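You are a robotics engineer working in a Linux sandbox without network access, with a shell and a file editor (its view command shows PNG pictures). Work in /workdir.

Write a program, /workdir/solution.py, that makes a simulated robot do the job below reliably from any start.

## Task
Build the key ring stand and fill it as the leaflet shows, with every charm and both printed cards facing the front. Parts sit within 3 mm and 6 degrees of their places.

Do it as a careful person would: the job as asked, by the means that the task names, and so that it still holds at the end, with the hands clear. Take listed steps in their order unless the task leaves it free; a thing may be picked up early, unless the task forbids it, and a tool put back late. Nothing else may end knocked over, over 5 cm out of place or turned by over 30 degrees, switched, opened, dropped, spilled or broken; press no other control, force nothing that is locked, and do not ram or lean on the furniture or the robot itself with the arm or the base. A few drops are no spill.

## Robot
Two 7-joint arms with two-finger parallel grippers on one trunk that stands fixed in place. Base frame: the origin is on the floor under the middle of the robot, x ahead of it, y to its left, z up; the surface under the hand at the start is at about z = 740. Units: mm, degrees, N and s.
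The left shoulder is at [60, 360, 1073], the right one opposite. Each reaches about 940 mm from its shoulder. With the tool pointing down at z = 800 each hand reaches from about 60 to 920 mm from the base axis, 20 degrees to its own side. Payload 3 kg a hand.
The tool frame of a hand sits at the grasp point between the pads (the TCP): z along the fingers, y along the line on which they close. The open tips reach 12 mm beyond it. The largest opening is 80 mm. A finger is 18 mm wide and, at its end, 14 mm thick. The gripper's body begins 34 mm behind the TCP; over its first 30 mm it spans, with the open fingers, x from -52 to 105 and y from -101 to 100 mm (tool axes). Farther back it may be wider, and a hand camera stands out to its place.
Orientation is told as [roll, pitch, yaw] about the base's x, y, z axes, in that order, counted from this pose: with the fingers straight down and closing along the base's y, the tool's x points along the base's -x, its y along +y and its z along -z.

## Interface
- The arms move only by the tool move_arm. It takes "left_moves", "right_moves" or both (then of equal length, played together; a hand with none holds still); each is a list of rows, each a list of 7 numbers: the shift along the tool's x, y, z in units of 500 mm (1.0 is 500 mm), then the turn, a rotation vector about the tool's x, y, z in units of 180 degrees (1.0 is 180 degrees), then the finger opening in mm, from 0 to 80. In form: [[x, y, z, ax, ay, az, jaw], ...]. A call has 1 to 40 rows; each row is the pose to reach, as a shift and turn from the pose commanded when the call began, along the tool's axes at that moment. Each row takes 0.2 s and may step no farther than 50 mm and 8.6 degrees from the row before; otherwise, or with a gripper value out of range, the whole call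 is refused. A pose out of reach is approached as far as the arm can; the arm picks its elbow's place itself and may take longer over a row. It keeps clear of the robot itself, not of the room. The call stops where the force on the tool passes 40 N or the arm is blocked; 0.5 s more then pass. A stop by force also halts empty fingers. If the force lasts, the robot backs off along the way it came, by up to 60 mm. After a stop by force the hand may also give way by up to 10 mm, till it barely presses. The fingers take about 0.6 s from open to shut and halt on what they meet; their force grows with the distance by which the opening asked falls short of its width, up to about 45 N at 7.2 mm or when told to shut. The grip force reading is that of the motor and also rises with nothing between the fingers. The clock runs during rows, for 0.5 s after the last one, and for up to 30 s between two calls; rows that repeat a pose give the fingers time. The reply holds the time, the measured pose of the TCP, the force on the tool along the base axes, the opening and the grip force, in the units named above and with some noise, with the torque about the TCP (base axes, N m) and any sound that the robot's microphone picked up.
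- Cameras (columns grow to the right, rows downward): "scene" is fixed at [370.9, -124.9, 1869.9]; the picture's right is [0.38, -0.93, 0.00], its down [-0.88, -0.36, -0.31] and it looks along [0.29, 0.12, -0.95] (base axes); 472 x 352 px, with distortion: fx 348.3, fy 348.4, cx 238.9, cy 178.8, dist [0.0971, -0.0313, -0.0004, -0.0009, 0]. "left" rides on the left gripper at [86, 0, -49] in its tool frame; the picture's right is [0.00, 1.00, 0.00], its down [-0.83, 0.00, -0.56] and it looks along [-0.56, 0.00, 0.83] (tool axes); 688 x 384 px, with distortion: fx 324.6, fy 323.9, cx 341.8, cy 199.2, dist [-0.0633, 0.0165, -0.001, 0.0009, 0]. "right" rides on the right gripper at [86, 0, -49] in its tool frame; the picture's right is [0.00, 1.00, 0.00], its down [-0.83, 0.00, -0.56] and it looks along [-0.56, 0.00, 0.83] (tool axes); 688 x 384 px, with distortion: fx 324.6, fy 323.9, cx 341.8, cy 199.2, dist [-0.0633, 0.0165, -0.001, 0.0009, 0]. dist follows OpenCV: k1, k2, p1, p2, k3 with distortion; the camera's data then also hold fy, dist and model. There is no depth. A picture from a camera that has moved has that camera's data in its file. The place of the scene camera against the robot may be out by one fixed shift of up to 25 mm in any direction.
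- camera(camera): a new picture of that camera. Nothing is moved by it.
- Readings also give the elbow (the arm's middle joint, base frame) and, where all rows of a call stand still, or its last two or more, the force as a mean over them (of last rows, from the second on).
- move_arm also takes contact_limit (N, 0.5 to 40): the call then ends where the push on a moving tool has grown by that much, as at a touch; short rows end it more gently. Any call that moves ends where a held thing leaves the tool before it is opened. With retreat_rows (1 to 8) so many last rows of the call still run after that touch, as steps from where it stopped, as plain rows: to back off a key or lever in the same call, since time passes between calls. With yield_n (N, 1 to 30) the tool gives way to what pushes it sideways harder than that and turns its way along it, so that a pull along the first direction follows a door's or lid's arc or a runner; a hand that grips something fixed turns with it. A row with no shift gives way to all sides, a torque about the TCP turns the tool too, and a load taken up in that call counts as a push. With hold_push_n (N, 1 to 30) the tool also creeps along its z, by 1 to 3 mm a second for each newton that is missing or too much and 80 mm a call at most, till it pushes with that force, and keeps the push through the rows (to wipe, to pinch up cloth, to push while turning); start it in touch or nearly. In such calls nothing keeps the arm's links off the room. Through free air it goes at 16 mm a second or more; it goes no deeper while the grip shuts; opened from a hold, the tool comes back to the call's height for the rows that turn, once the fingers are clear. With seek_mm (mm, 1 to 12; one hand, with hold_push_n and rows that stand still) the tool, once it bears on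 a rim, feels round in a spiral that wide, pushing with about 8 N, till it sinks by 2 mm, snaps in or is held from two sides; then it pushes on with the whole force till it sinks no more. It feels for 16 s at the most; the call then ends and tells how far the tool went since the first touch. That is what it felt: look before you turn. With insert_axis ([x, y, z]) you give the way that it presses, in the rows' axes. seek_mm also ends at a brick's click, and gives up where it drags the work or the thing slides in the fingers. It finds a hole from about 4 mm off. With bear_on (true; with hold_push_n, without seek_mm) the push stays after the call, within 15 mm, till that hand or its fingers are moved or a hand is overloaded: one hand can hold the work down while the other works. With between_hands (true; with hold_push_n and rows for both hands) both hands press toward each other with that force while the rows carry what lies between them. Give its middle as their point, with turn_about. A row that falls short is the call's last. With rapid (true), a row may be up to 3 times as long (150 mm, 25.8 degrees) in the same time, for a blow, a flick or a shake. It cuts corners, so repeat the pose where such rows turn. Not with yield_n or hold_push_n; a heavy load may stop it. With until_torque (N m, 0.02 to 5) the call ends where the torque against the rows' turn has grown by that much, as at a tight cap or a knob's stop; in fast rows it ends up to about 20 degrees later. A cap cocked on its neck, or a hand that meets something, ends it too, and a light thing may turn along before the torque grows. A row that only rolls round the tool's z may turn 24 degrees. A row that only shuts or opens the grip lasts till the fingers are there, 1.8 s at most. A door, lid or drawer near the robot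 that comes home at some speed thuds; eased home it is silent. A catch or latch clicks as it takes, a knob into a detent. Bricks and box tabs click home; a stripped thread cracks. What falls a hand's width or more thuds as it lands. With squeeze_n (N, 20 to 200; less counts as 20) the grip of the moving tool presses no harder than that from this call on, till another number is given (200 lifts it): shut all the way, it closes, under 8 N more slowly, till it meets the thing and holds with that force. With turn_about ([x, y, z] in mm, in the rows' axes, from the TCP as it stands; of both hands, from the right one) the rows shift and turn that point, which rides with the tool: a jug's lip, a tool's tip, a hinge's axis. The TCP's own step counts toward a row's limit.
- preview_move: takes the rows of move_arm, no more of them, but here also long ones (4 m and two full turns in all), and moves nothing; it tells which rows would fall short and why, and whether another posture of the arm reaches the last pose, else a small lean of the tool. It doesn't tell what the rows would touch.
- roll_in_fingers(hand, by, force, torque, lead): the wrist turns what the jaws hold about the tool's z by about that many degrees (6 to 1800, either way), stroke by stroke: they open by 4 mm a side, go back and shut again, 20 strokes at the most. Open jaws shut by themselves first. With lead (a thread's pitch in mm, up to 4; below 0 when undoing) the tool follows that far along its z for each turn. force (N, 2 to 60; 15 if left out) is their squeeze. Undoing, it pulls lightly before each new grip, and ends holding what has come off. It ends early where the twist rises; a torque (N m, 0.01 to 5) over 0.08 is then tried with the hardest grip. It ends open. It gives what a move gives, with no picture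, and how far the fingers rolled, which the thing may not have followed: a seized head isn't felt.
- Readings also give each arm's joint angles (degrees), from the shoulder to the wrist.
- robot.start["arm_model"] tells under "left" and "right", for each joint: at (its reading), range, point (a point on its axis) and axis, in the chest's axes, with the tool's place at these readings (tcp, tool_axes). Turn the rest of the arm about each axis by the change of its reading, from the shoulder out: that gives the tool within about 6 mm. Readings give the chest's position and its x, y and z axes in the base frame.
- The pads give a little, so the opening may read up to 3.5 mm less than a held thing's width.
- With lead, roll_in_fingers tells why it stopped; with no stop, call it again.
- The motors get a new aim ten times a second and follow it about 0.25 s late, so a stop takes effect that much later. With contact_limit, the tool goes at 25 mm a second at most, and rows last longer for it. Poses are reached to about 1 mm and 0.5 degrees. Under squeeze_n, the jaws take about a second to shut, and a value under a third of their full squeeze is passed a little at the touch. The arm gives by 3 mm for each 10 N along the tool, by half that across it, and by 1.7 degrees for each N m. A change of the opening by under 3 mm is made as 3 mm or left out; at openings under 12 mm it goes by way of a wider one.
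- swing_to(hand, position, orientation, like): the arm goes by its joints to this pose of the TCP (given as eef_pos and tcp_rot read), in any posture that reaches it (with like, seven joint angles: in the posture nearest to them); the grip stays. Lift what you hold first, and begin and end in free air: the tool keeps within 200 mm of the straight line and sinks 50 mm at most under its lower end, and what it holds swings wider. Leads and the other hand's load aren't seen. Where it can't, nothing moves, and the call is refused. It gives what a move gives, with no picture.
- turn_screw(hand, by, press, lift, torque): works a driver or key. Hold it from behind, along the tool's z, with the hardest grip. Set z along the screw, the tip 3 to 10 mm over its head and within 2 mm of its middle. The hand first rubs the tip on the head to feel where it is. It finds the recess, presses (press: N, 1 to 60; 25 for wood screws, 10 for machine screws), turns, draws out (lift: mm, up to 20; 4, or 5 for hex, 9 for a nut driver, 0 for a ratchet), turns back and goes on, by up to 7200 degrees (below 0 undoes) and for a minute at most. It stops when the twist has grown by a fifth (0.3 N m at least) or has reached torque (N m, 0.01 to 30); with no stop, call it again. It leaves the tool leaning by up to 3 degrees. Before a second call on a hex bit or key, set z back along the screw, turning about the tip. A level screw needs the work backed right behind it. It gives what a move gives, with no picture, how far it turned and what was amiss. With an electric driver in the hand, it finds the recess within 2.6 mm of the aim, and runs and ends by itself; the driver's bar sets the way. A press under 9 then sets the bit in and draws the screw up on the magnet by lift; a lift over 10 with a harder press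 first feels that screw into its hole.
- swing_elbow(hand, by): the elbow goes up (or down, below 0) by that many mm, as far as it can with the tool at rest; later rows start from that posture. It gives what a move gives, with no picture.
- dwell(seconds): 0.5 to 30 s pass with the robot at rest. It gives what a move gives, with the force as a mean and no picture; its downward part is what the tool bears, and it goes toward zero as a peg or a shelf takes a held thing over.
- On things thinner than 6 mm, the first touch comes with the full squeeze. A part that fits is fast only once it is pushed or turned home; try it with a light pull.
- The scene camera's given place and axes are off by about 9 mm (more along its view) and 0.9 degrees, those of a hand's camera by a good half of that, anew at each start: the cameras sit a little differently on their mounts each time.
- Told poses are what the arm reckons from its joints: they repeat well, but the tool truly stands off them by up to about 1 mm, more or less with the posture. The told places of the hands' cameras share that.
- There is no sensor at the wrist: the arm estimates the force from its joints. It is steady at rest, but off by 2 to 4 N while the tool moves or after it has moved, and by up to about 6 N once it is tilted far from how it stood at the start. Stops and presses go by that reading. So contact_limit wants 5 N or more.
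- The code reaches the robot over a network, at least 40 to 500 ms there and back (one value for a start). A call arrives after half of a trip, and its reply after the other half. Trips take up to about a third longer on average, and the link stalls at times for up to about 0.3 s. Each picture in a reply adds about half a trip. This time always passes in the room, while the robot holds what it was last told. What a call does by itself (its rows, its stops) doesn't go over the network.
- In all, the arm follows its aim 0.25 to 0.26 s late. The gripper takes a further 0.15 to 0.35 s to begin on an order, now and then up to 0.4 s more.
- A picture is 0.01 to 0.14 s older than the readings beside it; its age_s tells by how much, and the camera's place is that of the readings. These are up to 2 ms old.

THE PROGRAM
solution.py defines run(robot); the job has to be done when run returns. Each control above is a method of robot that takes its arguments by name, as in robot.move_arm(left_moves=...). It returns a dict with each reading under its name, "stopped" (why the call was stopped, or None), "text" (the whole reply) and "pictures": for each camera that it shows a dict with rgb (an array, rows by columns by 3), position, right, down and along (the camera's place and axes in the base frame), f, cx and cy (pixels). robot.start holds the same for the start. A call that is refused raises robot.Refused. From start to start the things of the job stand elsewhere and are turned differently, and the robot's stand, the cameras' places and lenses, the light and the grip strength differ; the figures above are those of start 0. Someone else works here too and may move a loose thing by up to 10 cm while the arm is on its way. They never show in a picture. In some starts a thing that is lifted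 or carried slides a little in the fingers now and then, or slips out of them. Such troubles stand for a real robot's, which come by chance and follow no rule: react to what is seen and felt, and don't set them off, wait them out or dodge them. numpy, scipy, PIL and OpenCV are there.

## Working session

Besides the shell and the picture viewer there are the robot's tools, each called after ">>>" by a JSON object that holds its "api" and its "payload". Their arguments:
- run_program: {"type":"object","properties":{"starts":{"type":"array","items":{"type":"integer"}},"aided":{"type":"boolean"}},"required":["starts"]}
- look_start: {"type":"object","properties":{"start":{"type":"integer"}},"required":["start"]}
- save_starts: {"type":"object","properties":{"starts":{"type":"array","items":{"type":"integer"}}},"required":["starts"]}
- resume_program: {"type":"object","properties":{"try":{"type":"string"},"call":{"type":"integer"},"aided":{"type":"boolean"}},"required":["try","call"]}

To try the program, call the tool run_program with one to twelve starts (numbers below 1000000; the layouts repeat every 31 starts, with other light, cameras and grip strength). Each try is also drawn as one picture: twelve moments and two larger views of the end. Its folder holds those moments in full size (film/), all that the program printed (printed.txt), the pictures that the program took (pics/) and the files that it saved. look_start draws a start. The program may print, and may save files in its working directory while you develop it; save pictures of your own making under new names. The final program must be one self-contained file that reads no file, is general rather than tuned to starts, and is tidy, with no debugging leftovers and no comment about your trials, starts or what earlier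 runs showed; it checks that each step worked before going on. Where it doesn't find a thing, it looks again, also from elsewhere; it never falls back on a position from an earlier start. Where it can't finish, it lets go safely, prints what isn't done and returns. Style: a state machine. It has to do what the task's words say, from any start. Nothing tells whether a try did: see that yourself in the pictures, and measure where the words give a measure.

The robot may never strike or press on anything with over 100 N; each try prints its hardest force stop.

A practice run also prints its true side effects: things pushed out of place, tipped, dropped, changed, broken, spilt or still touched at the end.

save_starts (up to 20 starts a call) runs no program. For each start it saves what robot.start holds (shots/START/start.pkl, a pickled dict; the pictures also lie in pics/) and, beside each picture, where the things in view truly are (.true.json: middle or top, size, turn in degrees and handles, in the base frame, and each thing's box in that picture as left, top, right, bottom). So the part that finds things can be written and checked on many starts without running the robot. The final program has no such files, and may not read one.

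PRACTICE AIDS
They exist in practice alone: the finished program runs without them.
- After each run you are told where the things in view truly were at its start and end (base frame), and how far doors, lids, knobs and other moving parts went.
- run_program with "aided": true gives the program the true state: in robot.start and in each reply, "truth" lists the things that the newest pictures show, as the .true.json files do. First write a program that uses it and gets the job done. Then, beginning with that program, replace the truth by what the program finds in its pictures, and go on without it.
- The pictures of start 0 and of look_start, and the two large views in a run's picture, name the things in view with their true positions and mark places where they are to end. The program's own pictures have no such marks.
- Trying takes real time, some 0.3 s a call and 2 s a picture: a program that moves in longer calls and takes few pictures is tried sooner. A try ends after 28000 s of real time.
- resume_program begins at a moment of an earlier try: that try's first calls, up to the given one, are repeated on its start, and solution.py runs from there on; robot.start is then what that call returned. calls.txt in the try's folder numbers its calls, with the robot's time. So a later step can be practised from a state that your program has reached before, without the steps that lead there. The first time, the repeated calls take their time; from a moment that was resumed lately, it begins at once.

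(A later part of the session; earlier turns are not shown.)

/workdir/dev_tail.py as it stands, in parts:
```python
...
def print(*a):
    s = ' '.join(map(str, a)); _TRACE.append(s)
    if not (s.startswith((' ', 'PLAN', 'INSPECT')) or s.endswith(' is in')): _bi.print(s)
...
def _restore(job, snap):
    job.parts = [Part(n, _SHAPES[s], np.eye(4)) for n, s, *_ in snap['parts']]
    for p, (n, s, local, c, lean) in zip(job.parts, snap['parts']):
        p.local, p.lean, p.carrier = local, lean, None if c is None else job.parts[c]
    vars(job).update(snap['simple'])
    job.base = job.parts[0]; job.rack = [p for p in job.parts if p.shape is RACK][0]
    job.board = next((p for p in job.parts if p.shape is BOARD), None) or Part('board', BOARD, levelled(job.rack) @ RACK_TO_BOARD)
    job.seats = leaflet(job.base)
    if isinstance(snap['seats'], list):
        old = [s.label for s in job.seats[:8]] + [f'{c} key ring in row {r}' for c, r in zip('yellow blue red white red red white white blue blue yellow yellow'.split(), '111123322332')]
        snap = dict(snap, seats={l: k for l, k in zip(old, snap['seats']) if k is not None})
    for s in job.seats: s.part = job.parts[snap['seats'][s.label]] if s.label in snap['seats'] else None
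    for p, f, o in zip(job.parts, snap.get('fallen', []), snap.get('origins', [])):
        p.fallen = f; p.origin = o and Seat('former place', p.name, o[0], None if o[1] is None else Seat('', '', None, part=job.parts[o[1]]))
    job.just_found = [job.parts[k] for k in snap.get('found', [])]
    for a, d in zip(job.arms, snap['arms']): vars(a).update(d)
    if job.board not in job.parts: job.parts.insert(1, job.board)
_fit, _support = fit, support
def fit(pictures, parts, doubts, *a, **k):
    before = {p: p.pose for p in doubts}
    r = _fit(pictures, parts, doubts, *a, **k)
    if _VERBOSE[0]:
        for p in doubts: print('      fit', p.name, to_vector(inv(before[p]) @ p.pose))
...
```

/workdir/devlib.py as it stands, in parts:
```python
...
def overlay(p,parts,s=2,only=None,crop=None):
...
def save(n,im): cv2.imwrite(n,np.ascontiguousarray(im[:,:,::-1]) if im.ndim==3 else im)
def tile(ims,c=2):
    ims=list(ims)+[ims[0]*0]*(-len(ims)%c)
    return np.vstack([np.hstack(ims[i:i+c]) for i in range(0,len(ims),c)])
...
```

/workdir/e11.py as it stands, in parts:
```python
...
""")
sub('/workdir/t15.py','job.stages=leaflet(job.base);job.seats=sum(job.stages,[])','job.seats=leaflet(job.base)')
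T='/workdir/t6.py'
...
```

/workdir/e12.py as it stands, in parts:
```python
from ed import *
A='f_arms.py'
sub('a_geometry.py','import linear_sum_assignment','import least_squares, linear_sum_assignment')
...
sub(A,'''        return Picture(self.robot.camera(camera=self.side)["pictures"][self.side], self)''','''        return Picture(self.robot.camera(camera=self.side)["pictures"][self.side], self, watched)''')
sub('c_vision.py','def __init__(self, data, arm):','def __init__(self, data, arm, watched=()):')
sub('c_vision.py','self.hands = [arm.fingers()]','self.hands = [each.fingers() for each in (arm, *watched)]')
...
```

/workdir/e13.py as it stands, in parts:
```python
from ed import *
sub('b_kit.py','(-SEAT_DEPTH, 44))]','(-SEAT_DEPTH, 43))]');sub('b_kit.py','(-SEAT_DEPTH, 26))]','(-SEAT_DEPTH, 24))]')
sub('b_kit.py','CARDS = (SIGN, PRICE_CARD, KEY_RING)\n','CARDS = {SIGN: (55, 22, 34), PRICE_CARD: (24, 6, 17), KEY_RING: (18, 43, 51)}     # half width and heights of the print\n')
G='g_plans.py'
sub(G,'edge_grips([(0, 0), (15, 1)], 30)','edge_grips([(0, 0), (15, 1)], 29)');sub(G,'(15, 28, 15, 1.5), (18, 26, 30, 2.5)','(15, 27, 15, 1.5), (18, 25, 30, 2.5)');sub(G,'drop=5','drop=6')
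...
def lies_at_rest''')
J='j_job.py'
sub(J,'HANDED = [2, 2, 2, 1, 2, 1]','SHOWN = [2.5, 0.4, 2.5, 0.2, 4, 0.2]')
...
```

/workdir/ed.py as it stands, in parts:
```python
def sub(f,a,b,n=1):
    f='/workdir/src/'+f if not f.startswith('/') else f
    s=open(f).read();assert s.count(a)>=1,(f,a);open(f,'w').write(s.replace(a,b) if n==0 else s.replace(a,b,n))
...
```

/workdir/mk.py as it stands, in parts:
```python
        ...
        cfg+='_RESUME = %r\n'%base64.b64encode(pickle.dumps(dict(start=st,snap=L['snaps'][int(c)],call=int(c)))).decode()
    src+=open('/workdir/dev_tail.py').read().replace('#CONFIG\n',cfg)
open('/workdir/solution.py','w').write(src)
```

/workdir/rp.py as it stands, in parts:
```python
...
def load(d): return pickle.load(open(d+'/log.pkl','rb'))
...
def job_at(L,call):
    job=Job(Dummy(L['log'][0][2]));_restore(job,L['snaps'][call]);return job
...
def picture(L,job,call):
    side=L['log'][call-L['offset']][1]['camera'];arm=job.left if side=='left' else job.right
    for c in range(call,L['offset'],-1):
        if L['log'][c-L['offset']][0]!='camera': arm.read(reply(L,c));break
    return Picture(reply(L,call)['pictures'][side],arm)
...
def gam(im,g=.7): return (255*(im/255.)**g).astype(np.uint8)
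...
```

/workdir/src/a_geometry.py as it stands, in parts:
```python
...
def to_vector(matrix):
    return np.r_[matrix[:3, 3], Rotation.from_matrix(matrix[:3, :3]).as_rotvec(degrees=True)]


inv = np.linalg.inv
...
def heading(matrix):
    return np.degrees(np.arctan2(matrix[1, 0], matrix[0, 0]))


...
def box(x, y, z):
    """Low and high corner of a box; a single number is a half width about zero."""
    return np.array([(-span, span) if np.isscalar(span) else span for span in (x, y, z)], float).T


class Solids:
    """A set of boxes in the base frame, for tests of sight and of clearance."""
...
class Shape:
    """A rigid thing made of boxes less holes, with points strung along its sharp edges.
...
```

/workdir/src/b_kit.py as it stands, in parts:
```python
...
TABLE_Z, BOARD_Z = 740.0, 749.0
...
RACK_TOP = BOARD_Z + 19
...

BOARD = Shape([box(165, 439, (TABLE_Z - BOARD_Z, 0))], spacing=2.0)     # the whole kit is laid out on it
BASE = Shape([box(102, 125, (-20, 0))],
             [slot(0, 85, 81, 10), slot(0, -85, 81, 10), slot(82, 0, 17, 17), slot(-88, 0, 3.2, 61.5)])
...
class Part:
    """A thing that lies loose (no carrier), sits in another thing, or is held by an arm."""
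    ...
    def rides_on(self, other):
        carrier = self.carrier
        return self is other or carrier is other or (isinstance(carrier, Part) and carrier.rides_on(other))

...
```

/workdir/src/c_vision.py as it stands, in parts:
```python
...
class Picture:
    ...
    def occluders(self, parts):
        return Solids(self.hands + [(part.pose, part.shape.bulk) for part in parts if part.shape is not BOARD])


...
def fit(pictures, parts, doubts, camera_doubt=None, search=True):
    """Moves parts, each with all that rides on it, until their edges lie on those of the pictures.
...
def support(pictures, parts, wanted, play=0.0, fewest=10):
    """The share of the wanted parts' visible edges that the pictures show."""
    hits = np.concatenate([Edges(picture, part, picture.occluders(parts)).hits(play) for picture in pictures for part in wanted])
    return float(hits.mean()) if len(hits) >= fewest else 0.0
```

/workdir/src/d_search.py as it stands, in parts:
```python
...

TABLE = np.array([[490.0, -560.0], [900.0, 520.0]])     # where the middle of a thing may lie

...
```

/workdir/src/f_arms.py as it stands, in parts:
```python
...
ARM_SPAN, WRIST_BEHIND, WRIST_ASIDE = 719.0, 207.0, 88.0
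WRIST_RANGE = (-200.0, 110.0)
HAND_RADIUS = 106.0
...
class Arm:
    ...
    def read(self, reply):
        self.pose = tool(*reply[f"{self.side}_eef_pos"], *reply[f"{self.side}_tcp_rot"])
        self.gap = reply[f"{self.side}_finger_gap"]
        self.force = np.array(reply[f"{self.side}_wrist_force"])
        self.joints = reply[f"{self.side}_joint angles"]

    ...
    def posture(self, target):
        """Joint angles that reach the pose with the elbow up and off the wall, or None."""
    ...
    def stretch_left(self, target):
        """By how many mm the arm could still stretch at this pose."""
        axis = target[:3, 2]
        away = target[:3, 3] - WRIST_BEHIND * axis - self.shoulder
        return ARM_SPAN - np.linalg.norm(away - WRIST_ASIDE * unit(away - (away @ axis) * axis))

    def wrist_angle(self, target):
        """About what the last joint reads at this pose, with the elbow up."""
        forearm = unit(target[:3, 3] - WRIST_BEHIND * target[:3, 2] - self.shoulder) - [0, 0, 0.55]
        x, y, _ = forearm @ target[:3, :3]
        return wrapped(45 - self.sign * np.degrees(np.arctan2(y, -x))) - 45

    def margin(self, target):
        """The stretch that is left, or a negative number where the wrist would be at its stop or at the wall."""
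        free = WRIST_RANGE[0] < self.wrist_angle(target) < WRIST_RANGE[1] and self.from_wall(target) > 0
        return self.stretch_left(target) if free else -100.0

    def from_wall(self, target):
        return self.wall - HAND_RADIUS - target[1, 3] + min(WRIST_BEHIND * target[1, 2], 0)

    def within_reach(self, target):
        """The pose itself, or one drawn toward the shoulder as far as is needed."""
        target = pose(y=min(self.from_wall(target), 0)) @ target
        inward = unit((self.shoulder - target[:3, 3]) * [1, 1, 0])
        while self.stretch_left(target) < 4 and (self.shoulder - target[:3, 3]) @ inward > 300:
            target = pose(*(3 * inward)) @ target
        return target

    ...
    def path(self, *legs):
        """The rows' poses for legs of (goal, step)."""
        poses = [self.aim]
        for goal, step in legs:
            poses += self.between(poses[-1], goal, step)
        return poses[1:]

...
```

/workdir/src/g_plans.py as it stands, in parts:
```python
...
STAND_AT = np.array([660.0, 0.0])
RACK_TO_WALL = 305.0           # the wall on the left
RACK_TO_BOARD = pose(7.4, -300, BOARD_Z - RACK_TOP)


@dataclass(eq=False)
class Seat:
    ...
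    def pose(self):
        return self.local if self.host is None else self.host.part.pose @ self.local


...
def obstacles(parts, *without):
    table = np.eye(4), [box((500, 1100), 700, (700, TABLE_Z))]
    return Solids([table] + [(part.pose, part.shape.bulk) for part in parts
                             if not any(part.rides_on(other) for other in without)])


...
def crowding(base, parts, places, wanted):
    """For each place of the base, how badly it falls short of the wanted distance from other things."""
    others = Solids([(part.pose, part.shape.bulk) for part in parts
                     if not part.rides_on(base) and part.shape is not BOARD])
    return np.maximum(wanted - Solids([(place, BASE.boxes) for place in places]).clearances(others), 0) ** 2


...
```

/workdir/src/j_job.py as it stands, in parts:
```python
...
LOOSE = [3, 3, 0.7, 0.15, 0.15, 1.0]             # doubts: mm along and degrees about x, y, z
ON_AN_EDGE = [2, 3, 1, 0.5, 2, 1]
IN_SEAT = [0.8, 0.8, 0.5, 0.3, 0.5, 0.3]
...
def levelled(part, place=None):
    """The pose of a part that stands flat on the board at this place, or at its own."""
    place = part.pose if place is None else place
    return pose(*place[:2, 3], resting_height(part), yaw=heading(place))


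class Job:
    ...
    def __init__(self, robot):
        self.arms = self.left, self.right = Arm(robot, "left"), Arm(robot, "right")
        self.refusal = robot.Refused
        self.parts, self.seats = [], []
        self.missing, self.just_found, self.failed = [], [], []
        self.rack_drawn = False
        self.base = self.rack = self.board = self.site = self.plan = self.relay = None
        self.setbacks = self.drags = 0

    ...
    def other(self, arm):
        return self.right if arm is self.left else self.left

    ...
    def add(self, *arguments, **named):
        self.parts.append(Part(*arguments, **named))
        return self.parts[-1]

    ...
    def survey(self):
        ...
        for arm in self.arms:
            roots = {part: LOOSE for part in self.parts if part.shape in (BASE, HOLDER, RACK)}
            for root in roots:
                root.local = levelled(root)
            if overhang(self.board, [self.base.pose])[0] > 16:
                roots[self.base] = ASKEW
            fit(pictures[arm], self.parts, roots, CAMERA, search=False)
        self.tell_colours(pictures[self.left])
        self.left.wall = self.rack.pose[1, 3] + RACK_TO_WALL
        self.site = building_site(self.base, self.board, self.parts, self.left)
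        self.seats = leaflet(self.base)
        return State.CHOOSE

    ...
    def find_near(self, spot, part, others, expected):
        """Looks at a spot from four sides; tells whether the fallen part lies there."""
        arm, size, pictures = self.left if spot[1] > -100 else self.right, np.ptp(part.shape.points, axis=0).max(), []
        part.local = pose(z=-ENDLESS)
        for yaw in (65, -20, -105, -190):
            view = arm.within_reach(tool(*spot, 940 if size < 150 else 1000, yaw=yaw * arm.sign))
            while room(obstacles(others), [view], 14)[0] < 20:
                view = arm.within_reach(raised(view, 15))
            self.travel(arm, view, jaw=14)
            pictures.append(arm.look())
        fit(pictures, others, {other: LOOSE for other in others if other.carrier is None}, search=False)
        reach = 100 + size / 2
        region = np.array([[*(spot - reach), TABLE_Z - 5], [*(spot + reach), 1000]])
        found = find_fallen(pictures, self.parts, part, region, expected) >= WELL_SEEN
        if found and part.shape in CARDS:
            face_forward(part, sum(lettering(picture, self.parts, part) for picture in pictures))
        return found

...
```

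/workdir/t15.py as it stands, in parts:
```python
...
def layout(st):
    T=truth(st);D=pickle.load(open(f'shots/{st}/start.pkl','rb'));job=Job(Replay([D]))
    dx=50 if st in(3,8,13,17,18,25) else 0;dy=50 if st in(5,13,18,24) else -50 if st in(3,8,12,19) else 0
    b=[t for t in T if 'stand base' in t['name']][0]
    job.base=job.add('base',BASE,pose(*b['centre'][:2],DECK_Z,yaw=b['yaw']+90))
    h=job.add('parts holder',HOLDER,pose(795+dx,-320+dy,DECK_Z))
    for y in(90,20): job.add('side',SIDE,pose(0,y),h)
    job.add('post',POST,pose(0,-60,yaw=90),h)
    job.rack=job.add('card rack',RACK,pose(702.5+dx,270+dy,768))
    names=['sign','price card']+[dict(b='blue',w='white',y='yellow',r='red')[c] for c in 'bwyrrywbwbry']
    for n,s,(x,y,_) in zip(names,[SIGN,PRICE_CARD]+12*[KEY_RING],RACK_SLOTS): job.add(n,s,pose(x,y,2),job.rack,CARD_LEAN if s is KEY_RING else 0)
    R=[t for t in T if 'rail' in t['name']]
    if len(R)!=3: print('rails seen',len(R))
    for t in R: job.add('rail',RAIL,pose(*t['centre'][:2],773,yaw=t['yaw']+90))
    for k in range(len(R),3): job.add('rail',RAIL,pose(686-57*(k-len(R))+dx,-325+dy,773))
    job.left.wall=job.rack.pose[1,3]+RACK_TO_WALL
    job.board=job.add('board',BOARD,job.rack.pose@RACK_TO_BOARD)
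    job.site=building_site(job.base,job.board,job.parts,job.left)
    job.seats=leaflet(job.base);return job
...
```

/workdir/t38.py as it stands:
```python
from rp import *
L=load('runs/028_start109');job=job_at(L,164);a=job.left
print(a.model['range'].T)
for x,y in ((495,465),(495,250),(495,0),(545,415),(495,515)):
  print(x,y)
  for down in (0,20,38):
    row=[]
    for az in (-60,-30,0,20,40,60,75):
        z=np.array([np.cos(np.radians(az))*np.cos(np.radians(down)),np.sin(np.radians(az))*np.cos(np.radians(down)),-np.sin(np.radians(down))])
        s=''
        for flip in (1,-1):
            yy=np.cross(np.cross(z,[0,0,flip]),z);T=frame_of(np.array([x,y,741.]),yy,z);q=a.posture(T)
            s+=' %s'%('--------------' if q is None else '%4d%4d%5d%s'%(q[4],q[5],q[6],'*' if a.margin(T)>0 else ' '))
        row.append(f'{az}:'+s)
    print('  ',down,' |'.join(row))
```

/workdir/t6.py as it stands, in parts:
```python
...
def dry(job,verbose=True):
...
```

```bash
cd /workdir && cat > t39.py <<'E'
# table's front edge, relative to the fitted board, in the survey pictures
from rp import *
TT=Shape([box((0,800),(-1000,300),(-30,0))],spacing=4.0)
ims=[]
for d in sys.argv[1:]:
    L=load(d);job=job_at(L,min(L['snaps']));P=[]
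    for c in range(1,min(L['snaps'])+1):
        if L['log'][c][0]=='camera': P.append(picture(L,job,c))
    out=[]
    for side in('left','right'):
        Q=[p for p in P if p.arm.side==side]
        b=job.board;b.local=levelled(job.rack)@RACK_TO_BOARD;b0=b.local
        fit(Q,job.parts,{b:LOOSE})
        t=Part('t',TT,b0@pose(-204,400,-9))
        class O(Picture): pass
        fit(Q,job.parts+[t],{t:[4,0.01,0.01,0.01,0.01,1.5]})
        out.append((to_vector(inv(b0)@b.local)[[0,1,2,5]].round(1),to_vector(inv(b.local)@t.local)[[0,5]].round(1),round(t.pose[0,3],1),round(heading(t.pose),1),round(support(Q,job.parts+[t],[t]),2)))
        if side=='left' and not ims: ims=[gam(overlay(p,job.parts+[t],s=1,only=[t,b])) for p in Q[:4]]
    print(d,job.rack.pose[:2,3].round(),round(heading(job.rack.pose),1),*out)
save('v/p.png',tile(ims,2))
E
ls -d runs/02[38]_* | head -20; python t39.py runs/028_start{109,95,100,105,110,113} runs/023_start{65,68,73,74}
```

```text
runs/023_start64
runs/023_start65
runs/023_start66
runs/023_start68
runs/023_start69
runs/023_start71
runs/023_start72
runs/023_start73
runs/023_start74
runs/023_start76
runs/023_start79
runs/023_start80
runs/028_start100
runs/028_start105
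runs/028_start109
runs/028_start110
runs/028_start113
runs/028_start95
runs/028_start109 [702. 271.] 0.1 (array([ 0.9, -0.7, -0.8, -0.1]), array([-204.2,   -0. ]), np.float64(506.3), np.float64(-0.0), 0.6) (array([-0.4, -2.1, -0.9,  0. ]), array([-204.1,   -0. ]), np.float64(504.1), np.float64(0.1), 0.61)
runs/028_start95 [702. 270.] 0.0 (array([ 1. ,  1.8, -1. ,  0.1]), array([-204.6,    0. ]), np.float64(505.3), np.float64(0.1), 0.62) (array([ 0.2, -0.5, -1.1, -0. ]), array([-204.,   -0.]), np.float64(505.6), np.float64(-0.0), 0.56)
runs/028_start100 [701. 272.] 0.1 (array([ 1.5, -1.5, -1.1, -0. ]), array([-204.2,    0. ]), np.float64(506.0), np.float64(0.1), 0.6) (array([-0.4, -1.9, -0.9,  0.1]), array([-204.4,   -0. ]), np.float64(503.1), np.float64(0.2), 0.59)
runs/028_start105 [702. 220.] 0.1 (array([ 0.2,  0.3, -1.1, -0.1]), array([-204.4,   -0. ]), np.float64(505.6), np.float64(-0.0), 0.61) (array([ 0.2, -0.5, -1.2,  0. ]), array([-203.3,   -0.1]), np.float64(506.2), np.float64(0.0), 0.58)
runs/028_start110 [751. 270.] 0.2 (array([ 0.9,  0.2, -1. , -0.1]), array([-204.3,   -0. ]), np.float64(556.0), np.float64(0.0), 0.66) (array([ 0.1, -0.3, -1. ,  0. ]), array([-204.2,   -0. ]), np.float64(554.5), np.float64(0.1), 0.64)
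runs/028_start113 [704. 273.] -0.9 (array([ 0.8,  0.9, -0.7,  0.1]), array([-207.9,    1. ]), np.float64(505.5), np.float64(0.2), 0.63) (array([ 0.2, -0.2, -1. ,  0.1]), array([-206.9,    0.9]), np.float64(505.9), np.float64(0.0), 0.5)
runs/023_start65 [752. 220.] 0.1 (array([-0.4,  0.9, -1.3, -0.1]), array([-204.2,    0. ]), np.float64(555.2), np.float64(0.0), 0.61) (array([ 0.6, -1.5, -1.1,  0. ]), array([-204.,   -0.]), np.float64(555.8), np.float64(0.0), 0.68)
runs/023_start68 [703. 271.] -0.1 (array([-0.2, -0.7, -0.9,  0.1]), array([-204.6,   -0. ]), np.float64(505.3), np.float64(-0.1), 0.61) (array([-0.1, -1.1, -1. ,  0.1]), array([-202.8,   -0.1]), np.float64(507.2), np.float64(-0.1), 0.62)
runs/023_start73 [702. 270.] 0.0 (array([ 0.5,  0.9, -1.2,  0. ]), array([-204.3,   -0. ]), np.float64(505.9), np.float64(0.0), 0.62) (array([-0.1, -1. , -1.2, -0. ]), array([-203.7,   -0.1]), np.float64(506.2), np.float64(-0.1), 0.64)
runs/023_start74 [704. 220.] -0.2 (array([-1. ,  0.5, -1.1,  0.1]), array([-204.5,   -0. ]), np.float64(505.8), np.float64(-0.1), 0.62) (array([ 0.2, -1.1, -1.1,  0.1]), array([-204.2,   -0. ]), np.float64(507.7), np.float64(-0.2), 0.61)
```

View /workdir/v/p.png

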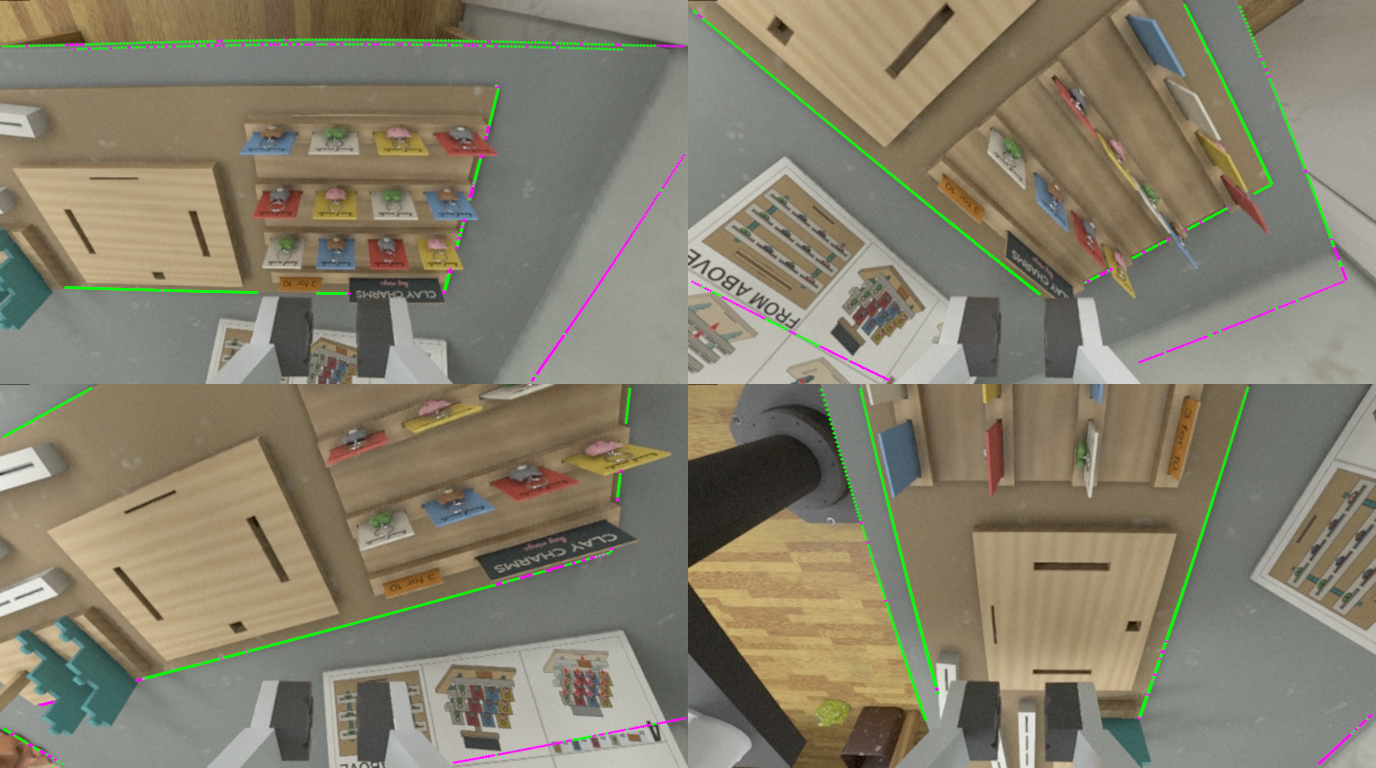

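```bash
cd /workdir && cp -r src src_bak_ctx7 && cat > e1.py <<'E'
from ed import *
sub('b_kit.py','''BOARD = Shape(''','''TABLE = Shape([box((0, 900), (-1300, 0), (-30, 0))], spacing=6.0,        # counted from its front left corner
              lumps=[box((-600, 900), (0, 100), (-TABLE_Z, 1500))])      # the wall
BOARD = Shape(''')
sub('d_search.py','TABLE = np.array','KIT_AREA = np.array')
import re
f='/workdir/src/j_job.py';s=open(f).read();s=re.sub(r'\bTABLE\b','KIT_AREA',s);open(f,'w').write(s)
sub('c_vision.py','''        return Solids(self.hands + [(part.pose, part.shape.bulk) for part in parts if part.shape is not BOARD])''',
'''        return Solids(self.hands + [(part.pose, part.shape.bulk) for part in parts if part.shape not in GROUND])''')
sub('b_kit.py','''BASE = Shape(''','''GROUND = (TABLE, BOARD)
BASE = Shape(''')
sub('g_plans.py','part.shape is not BOARD]','part.shape not in GROUND]')
sub('g_plans.py','''RACK_TO_WALL = 305.0           # the wall on the left
''','')
sub('g_plans.py','''RACK_TO_BOARD = pose(7.4, -300, BOARD_Z - RACK_TOP)
''','''RACK_TO_BOARD = pose(7.4, -300, BOARD_Z - RACK_TOP)
RACK_TO_TABLE = pose(-196.6, 310, TABLE_Z - RACK_TOP)
''')
sub('g_plans.py','''    table = np.eye(4), [box((500, 1100), 700, (700, TABLE_Z))]
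    return Solids([table] + [(part.pose, part.shape.bulk) for part in parts
                             if not any(part.rides_on(other) for other in without)])
''','''    return Solids([(part.pose, part.shape.bulk) for part in parts if not any(part.rides_on(other) for other in without)])
''')
sub('j_job.py','''        self.left.wall = self.rack.pose[1, 3] + RACK_TO_WALL
''','''        self.table = self.add("table", TABLE, RACK_TO_TABLE @ pose(*self.rack.pose[:3, 3]))
        fit(pictures[self.left], self.parts, {self.table: FIXED, self.board: LOOSE})
        self.left.wall = self.table.pose[1, 3]
''')
sub('j_job.py','''ON_AN_EDGE =''','''FIXED = [4, 0.01, 0.01, 0.01, 0.01, 0.3]
ON_AN_EDGE =''')
sub('j_job.py','self.base = self.rack = self.board = self.site','self.base = self.rack = self.board = self.table = self.site')
sub('j_job.py','''        fit(pictures, others, {other: LOOSE for other in others if other.carrier is None}, search=False)
''','''        roots = {other: FIXED if other is self.table else LOOSE for other in others if other.carrier is None}
        fit(pictures, others, roots, search=False)
''')
sub('j_job.py','TABLE_Z - 5]','TABLE_Z - 12]')
sub('f_arms.py','''        free = WRIST_RANGE[0] < self.wrist_angle(target) < WRIST_RANGE[1] and self.from_wall(target) > 0
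        return self.stretch_left(target) if free else -100.0

    def from_wall(self, target):
        return self.wall - HAND_RADIUS - target[1, 3] + min(WRIST_BEHIND * target[1, 2], 0)
''','''        free = WRIST_RANGE[0] < self.wrist_angle(target) < WRIST_RANGE[1] and self.from_wall(target, WRIST_BEHIND) > 0
        return self.stretch_left(target) if free else -100.0

    def from_wall(self, target, behind):
        return self.wall - HAND_RADIUS - target[1, 3] + behind * target[1, 2]
''')
sub('f_arms.py','pose(y=min(self.from_wall(target), 0)) @ target','pose(y=min(self.from_wall(target, 0), self.from_wall(target, WRIST_BEHIND), 0)) @ target')
sub('/workdir/dev_tail.py','''    if job.board not in job.parts: job.parts.insert(1, job.board)
''','''    if job.board not in job.parts: job.parts.insert(1, job.board)
    job.table = next((p for p in job.parts if p.shape is TABLE), None)
    if not job.table:
        r = job.rack.pose; job.table = Part('table', TABLE, pose(505.7 + 50 * (r[0, 3] > 728), 580 + 50 * round((r[1, 3] - 270) / 50), TABLE_Z)); job.parts.insert(1, job.table)
        job.left.wall = job.table.pose[1, 3]
''')
sub('/workdir/t15.py','''    job.left.wall=job.rack.pose[1,3]+RACK_TO_WALL
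''','''    job.table=job.add('table',TABLE,RACK_TO_TABLE@pose(*job.rack.pose[:3,3]));job.left.wall=job.table.pose[1,3]
''')
E
python e1.py && python t38.py; sh dryall.sh
```

```text
[[-164.  -99. -164.    6. -164.  -33. -209.]
 [ 164.   99.  164.  174.  164.  179.  119.]]
495 465
   0 -60:  119 137  103   119 137  -76  |-30:  143 125  105   143 125  -74  |0: -------------- -------------- |20: -148 100  110* -141  95  -62* |40: -124  89  105* -122  86  -73* |60: -104  86   95* -101  82  -84* |75:  -85  82   88*  -85  82  -91*
   20 -60:  106 107  102   106 107  -77  |-30:  132  94  105   132  94  -74  |0: -------------- -------------- |20: -------------- -155  65  -57* |40: -138  69   95* -138  69  -84* |60: -112  66   89* -111  65  -90* |75:  -92  65   83*  -92  64  -96*
   38 -60: --------------   98  78  -73  |-30: --------------  126  65  -69  |0: -------------- -------------- |20: -------------- -------------- |40: -143  41   93* -143  41  -86* |60: -114  41   83* -114  41  -96* |75:  -94  44   77*  -94  44 -102*
495 250
   0 -60:  117 105   90   117 105  -89* |-30:  152 106   85*  152 106  -94* |0: -140  97  107* -141  97  -72* |20: -118  90  100* -117  88  -79* |40:  -97  87   91*  -96  87  -88* |60:  -76  88   82*  -75  87  -97* |75:  -61  91   76*  -61  91 -103*
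   20 -60:  118  76   95   118  76  -84* |-30:  155  75   88*  155  75  -91* |0: -155  73   96* -155  73  -83* |20: -128  69   92* -130  72  -90* |40: -105  71   85* -104  70  -94* |60:  -80  71   79*  -80  71 -100* |75:  -64  74   75*  -65  75 -103*
   38 -60: --------------  117  49  -79* |-30: -------------- -------------- |0: -------------- -------------- |20: -133  48   81* -133  48  -97* |40: -107  50   77* -107  50 -102* |60:  -81  52   74*  -81  52 -105* |75:  -66  58   72*  -65  57 -108*
495 0
   0 -60:  134  76   76*  135  77 -103* |-30: -------------- -------------- |0: -120  84   86* -121  85  -93* |20:  -97  85   77*  -98  86 -102* |40:  -77  91   68*  -75  90 -111* |60:  -58 101   60*  -57 101 -119* |75:  -45 112   54*  -47 113 -124*
   20 -60:  145  52   80   147  56  -93* |-30: -------------- -------------- |0: -126  67   76* -125  66 -102* |20:  -99  68   71*  -98  68 -108* |40:  -75  74   66*  -74  73 -113* |60:  -56  85   62*  -55  84 -117* |75:  -44  95   61*  -43  94 -119*
   38 -60: --------------  148  33  -82* |-30: -------------- -------------- |0: -122  47   64* -122  46 -114* |20:  -96  51   63*  -97  53 -116* |40:  -72  58   60*  -73  59 -118* |60:  -52  67   60*  -52  67 -119* |75:  -41  76   62*  -42  76 -117*
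545 415
   0 -60:  118 125  104   118 125  -75  |-30:  145 113  103   145 113  -76  |0: -------------- -------------- |20: -141  90  108* -141  90  -71* |40: -119  84   98* -119  83  -80* |60:  -97  82   88*  -96  81  -91* |75:  -80  82   80*  -79  81  -99*
   20 -60:  108  96  105   108  96  -74  |-30:  137  83  105   137  83  -74  |0: -------------- -------------- |20: -155  66   99* -155  66  -80* |40: -130  66   89* -130  66  -91* |60: -103  63   82* -102  63  -97* |75:  -83  64   76*  -83  64 -103*
   38 -60: --------------  100  69  -69  |-30: --------------  131  55  -69  |0: -------------- -------------- |20: -------------- -------------- |40: -132  40   83* -132  40  -96* |60: -104  45   74* -104  45 -105* |75:  -85  49   70*  -85  48 -109*
495 515
   0 -60:  129 147  110   129 147  -69  |-30:  144 129  110   146 130  -67  |0: -------------- -------------- |20: -------------- -155 101  -66* |40: -130  88  108* -130  88  -71* |60: -108  82   98* -108  82  -81* |75:  -92  80   90*  -91  80  -89*
   20 -60:  109 118  104   109 118  -75  |-30:  131 101  110   131 101  -69  |0: -------------- -------------- |20: -------------- -155  59  -32* |40: -145  66  100* -145  66  -79* |60: -118  63   91* -118  63  -88* |75:  -99  63   84*  -99  63  -95*
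   38 -60: --------------   98  87  -73  |-30: --------------  122  72  -66  |0:  153  53  110   154  55  -65  |20: -------------- -------------- |40: -152  38  100* -152  38  -79* |60: -122  36   88* -122  36  -91* |75:  -99  38   79*  -99  38 -100*
0 ops 25  [2.81 6.2 ] | 1 ops 26  [2.81 8.15] | 2 ops 26  [2.81 4.48] | 3 ops 27  [ 2.81 -100. ] | 4 ops 25  [2.81 6.08] | 5 ops 26  [ 2.81 12.3 ] | 6 ops 25  [2.81 5.9 ] | 7 ops 25  [2.81 6.12] | 8 ops 27  [ 2.81 -100. ] | 9 ops 25  [2.81 6.1 ] | 10 ops 25  [2.81 5.97] | 11 ops 25  [2.81 5.94] | 12 ops 26  [2.81 4.18] | 13 ops 27  [2.81 5.18] | 14 ops 25  [2.81 5.94] | 15 ops 25  [2.81 5.98] | 16 ops 26  [2.81 5.07] | 17 ops 27  [2.81 4.69] | 18 ops 27  [2.81 5.47] | 19 ops 27  [2.81 4.32] | 20 ops 25  [2.81 5.89] | 21 ops 25  [2.81 5.88] | 22 ops 25  [2.81 5.94] | 23 ops 25  [2.81 6.19] | 24 ops 25  [2.81 5.85] | 25 ops 27  [2.81 6.82] | 26 ops 25  [2.81 6. ] | 27 ops 25  [2.81 6.07] | 28 ops 25  [2.81 5.81] | 29 ops 25  [2.81 5.78] | 30 ops 25  [2.81 5.93] | 
```

```bash
cd /workdir && sed -n '/^def dry/,$p' t6.py | head -50; python t15.py 3 | cut -c1-150 | tail -32
```

```text
def dry(job,verbose=True):
    worst=[]
    for arm in job.arms: arm.aim=arm.pose=arm.rest;arm.gap=14
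    n=0
    while True:
        t0=time.time()
        try:
            if job.choose() is not State.TAKE: break
        except Trouble as e: print('  TROUBLE',e);break
        p=job.plan;arm=p.arm;n+=1
        def go(goal,gap):
            legs=plan_route(arm,job.parts,goal,gap);path=arm.path(*legs)
            held=[q for q in job.parts if q.rides_on(arm)];load=[(inv(arm.pose)@q.pose,q.shape.bulk) for q in held]
            r=room(obstacles(job.parts,arm),path,gap,load).min();m=min(arm.margin(x) for x in path);top=max(x[2,3] for x in path)
            arm.aim=arm.pose=goal;worst.append((r,m));return '[n%d top%.0f r%.0f m%.0f]'%(len(path),top,r,m)
        for o in job.arms:
            if o is not arm: o.aim=o.pose=o.rest
        a=go(backed_off(p.taking,30),p.opening)
        g=np.round([*p.grip.pose[:3,3],*Rotation.from_matrix((p.grip.pose@DOWNWARD)[:3,:3]).as_euler('xyz',degrees=True)[1:]])
        if p.drag:
            c=p.part.root;hold=inv(c.pose)@p.taking
            cl=Solids([(w,c.shape.boxes) for w in p.drag]).clearances(Solids([(q.pose,q.shape.bulk) for q in job.parts if not q.rides_on(c)])).min()
            c.local=p.drag[-1];arm.aim=arm.pose=backed_off(c.pose@hold,30)
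            print('  drag',arm.side,c.name,g,a,len(p.drag),'to',c.pose[:2,3],round(heading(c.pose)),'clear %.0f'%cl,'%.1fs'%(time.time()-t0))
        else:
            arm.aim=arm.pose=raised(p.taking,22);p.part.put(inv(p.grip.pose),arm.grasp)
            b=go(raised(p.seat.pose@p.grip.pose,p.seat.depth+HOVER),p.handling.thickness)
            arm.aim=arm.pose=backed_off(raised(p.seat.pose@p.grip.pose,p.seat.drop),30)
            p.part.put(p.seat.local,p.seat.host.part,CARD_LEAN if p.part.shape is KEY_RING else 0)
            if any(p.seat is d for d in job.due()): p.seat.part=p.part
            if verbose: print('  ',arm.side,p.part.name,'->',p.seat.label,g,a,b,'%.1fs'%(time.time()-t0))
        if n>40: break
    print('  ops',n,'worst room/margin',np.min(worst,0))
def explain(job,seat=None):
    seat=seat or job.due()[0]
    for part in job.offered_for(seat):
        h=HANDLING[part.shape];solids=obstacles(job.parts,part)
        for arm,turn,(grip,cost) in itertools.product(job.arms,h.turns,h.grips):
            plan=Plan(arm,part,grip,h.openings[-1],turn,seat)
            taking, seated = plan.taking, raised(seat.pose @ grip, seat.drop)
            opened = [taking, backed_off(taking, 15), backed_off(taking, 30), seated, backed_off(seated, 15)]
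            closed = [raised(taking, SEAT_DEPTH + HOVER), raised(seated, seat.depth + HOVER)]
            m=np.array([arm.margin(t) for t in opened+closed]);r=np.r_[room(solids,opened,h.openings[-1]),room(solids,closed,h.thickness)]
            g=np.round([*grip[:3,3],*Rotation.from_matrix((grip@DOWNWARD)[:3,:3]).as_euler('xyz',degrees=True)[1:]])
            if m.min()>-20 and r.min()>-19:
                print(arm.side[0],part.pose[:2,3].round(),turn,g,m.round(),r.round(1))
                k=r.argmin();T=(opened+closed)[k];gap=h.openings[-1] if k<5 else h.thickness
                for i,b in enumerate(hand_boxes(gap)):
                    for q in job.parts:
                        if q is part: continue
3
   right side -> right side [-2.  0. 40.  0.  0.] [n12 top1050 r9 m20] [n14 top857 r16 m20] 0.1s
  drag right base [ -2.   0.  40. -20.   0.] [n4 top839 r8 m26] 34 to [670. -50.] 0 clear -0 0.3s
   right post -> post [  0. -25. 168.   0.  90.] [n15 top987 r10 m33] [n19 top1030 r16 m24] 0.1s
   right side -> left side [-2.  0. 40.  0.  0.] [n19 top985 r9 m14] [n23 top1022 r12 m7] 0.1s
   right rail -> rail 1 [ 0.  0. -6.  0. 90.] [n20 top929 r12 m79] [n18 top946 r11 m126] 0.5s
   right rail -> rail 2 [   0. -104.   -6.    0.   90.] [n28 top871 r12 m165] [n35 top1004 r6 m146] 0.4s
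   right rail -> rail 3 [   0. -104.   -6.    0.   90.] [n12 top859 r12 m169] [n14 top902 r9 m117] 0.2s
  drag left card rack [  0.   0.  52.   0. -90.] [n13 top1051 r17 m202] 4 to [717.5 220. ] 0 clear 1 0.0s
   left sign -> sign [ 0. 20. 40. 15. 90.] [n28 top874 r12 m36] [n16 top1031 r16 m-100] 0.0s
   left price card -> price card [  0.  15.  29.   0. -90.] [n33 top1032 r23 m4] [n20 top1011 r12 m6] 0.1s
   left white -> white key ring in row 1 [  0.   0.  52.   0. -90.] [n8 top874 r17 m152] [n13 top928 r16 m55] 0.1s
   left red -> red key ring in row 1 [  0.   0.  52.   0. -90.] [n16 top910 r17 m56] [n14 top908 r11 m93] 0.1s
   left yellow -> yellow key ring in row 1 [  0.   0.  52.   0. -90.] [n13 top910 r17 m93] [n10 top928 r16 m155] 0.1s
   left blue -> blue key ring in row 1 [  0.   0.  52.   0. -90.] [n8 top910 r17 m156] [n12 top978 r11 m117] 0.1s
   right red -> white key ring in row 2 [  0. -11.  52.   0.  90.] [n19 top1060 r17 m6] [n17 top1036 r10 m7] 0.1s
   right red -> red key ring in row 2 [  0. -27.  39.  70. -90.] [n34 top918 r14 m160] [n3 top902 r11 m185] 0.0s
   left red -> white key ring in row 2 [  0. -11.  52.   0. -90.] [n13 top1051 r17 m102] [n19 top1006 r9 m6] 0.1s
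   right red -> red key ring in row 3 [  0. -27.  39.  70. -90.] [n21 top1056 r15 m185] [n3 top930 r3 m142] 0.1s
   left white -> white key ring in row 2 [  0. -11.  52.   0. -90.] [n13 top1051 r17 m176] [n17 top980 r9 m5] 0.1s
   right white -> white key ring in row 3 [  0. -11.  52.   0.  90.] [n13 top1054 r10 m158] [n4 top944 r11 m110] 0.0s
   left white -> white key ring in row 2 [  0. -11.  52.   0. -90.] [n13 top1051 r17 m69] [n17 top1036 r9 m6] 0.1s
   left blue -> yellow key ring in row 2 [  0.  11.  52.   0. -90.] [n19 top982 r12 m5] [n12 top936 r10 m117] 0.1s
   left blue -> blue key ring in row 2 [ 0. 27. 39. 70. 90.] [n34 top918 r14 m121] [n3 top902 r11 m164] 0.0s
   left blue -> yellow key ring in row 2 [  0.  11.  52.   0. -90.] [n37 top904 r17 m92] [n10 top956 r10 m87] 0.1s
   left blue -> blue key ring in row 3 [ 0. 27. 39. 70. 90.] [n34 top918 r14 m121] [n3 top930 r3 m123] 0.1s
   left yellow -> yellow key ring in row 3 [  0.  11.  52.   0. -90.] [n33 top911 r9 m129] [n10 top964 r11 m71] 0.0s
   left yellow -> yellow key ring in row 2 [  0.  11.  52.   0. -90.] [n13 top966 r14 m70] [n13 top956 r10 m105] 0.1s
  ops 27 worst room/margin [   2.81 -100.  ]
```

```bash
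cd /workdir && cat > t40.py <<'E'
from t15 import *
job=layout(3)
_pr=plan_route
import t6
def pr(arm,parts,goal,gap):
    legs=_pr(arm,parts,goal,gap);path=arm.path(*legs)
    if min(arm.margin(x) for x in path)<-50:
        for x in path: print(x[:3,3].round(),x[:3,2],round(arm.wrist_angle(x)),round(arm.from_wall(x,207)),(lambda q:q is not None and q.round())(arm.posture(x)))
    return legs
t6.plan_route=pr
t6.dry(job,False)
E
python t40.py | cut -c1-150
```

```text
  drag right base [ -2.   0.  40. -20.   0.] [n4 top839 r8 m26] 34 to [670. -50.] 0 clear -0 0.3s
  drag left card rack [  0.   0.  52.   0. -90.] [n13 top1051 r17 m202] 4 to [717.5 220. ] 0 clear 1 0.0s
[830. 290. 853.] [-0.   -0.26 -0.97] 83 80 [ 7. 57. -8. 63. 24. 62. 81.]
[830. 290. 892.] [-0.   -0.26 -0.97] 83 80 [ 7. 54. -8. 63. 24. 65. 82.]
[830. 290. 932.] [-0.   -0.26 -0.97] 84 80 [ 7. 51. -9. 62. 24. 68. 83.]
[830. 290. 972.] [-0.   -0.26 -0.97] 85 80 [  8.  49. -10.  60.  24.  73.  84.]
[ 830.  290. 1011.] [-0.   -0.26 -0.97] 86 80 [  8.  48. -12.  56.  24.  78.  85.]
[ 830.  290. 1031.] [-0.   -0.26 -0.97] 86 80 [  8.  48. -12.  53.  25.  80.  85.]
[ 825.  270. 1031.] [-0.   -0.26 -0.97] 87 100 [ 7. 46. -8. 56. 21. 78. 88.]
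[ 815.  230. 1031.] [-0.   -0.26 -0.97] 90 140 [ 5. 44.  1. 60. 14. 75. 93.]
[ 806.  190. 1031.] [-0.   -0.26 -0.97] 93 180 [ 5. 43.  7. 63. 10. 72. 97.]
[ 796.  150. 1031.] [-0.   -0.26 -0.97] 96 220 [  7.  42.   9.  64.   9.  71. 101.]
[ 786.  110. 1031.] [-0.   -0.26 -0.97] 99 260 [ 10.  42.   9.  64.   9.  70. 104.]
[ 776.   70. 1031.] [-0.   -0.26 -0.97] 103 300 [ 12.  43.  11.  63.   7.  69. 108.]
[ 767.   30. 1031.] [-0.   -0.26 -0.97] 106 340 [ 15.  44.  11.  61.   7.  69. 111.]
[ 757.  -10. 1031.] [-0.   -0.26 -0.97] 109 380 [ 25.  46.   0.  57.  14.  71. 111.]
[ 752.  -30. 1031.] [-0.   -0.26 -0.97] 110 400 [ 30.  48.  -6.  55.  19.  72. 111.]
[ 752.  -30. 1011.] [-0.   -0.26 -0.97] 110 400 [ 28.  48.  -3.  57.  17.  69. 111.]
  ops 27 worst room/margin [   2.81 -100.  ]
```

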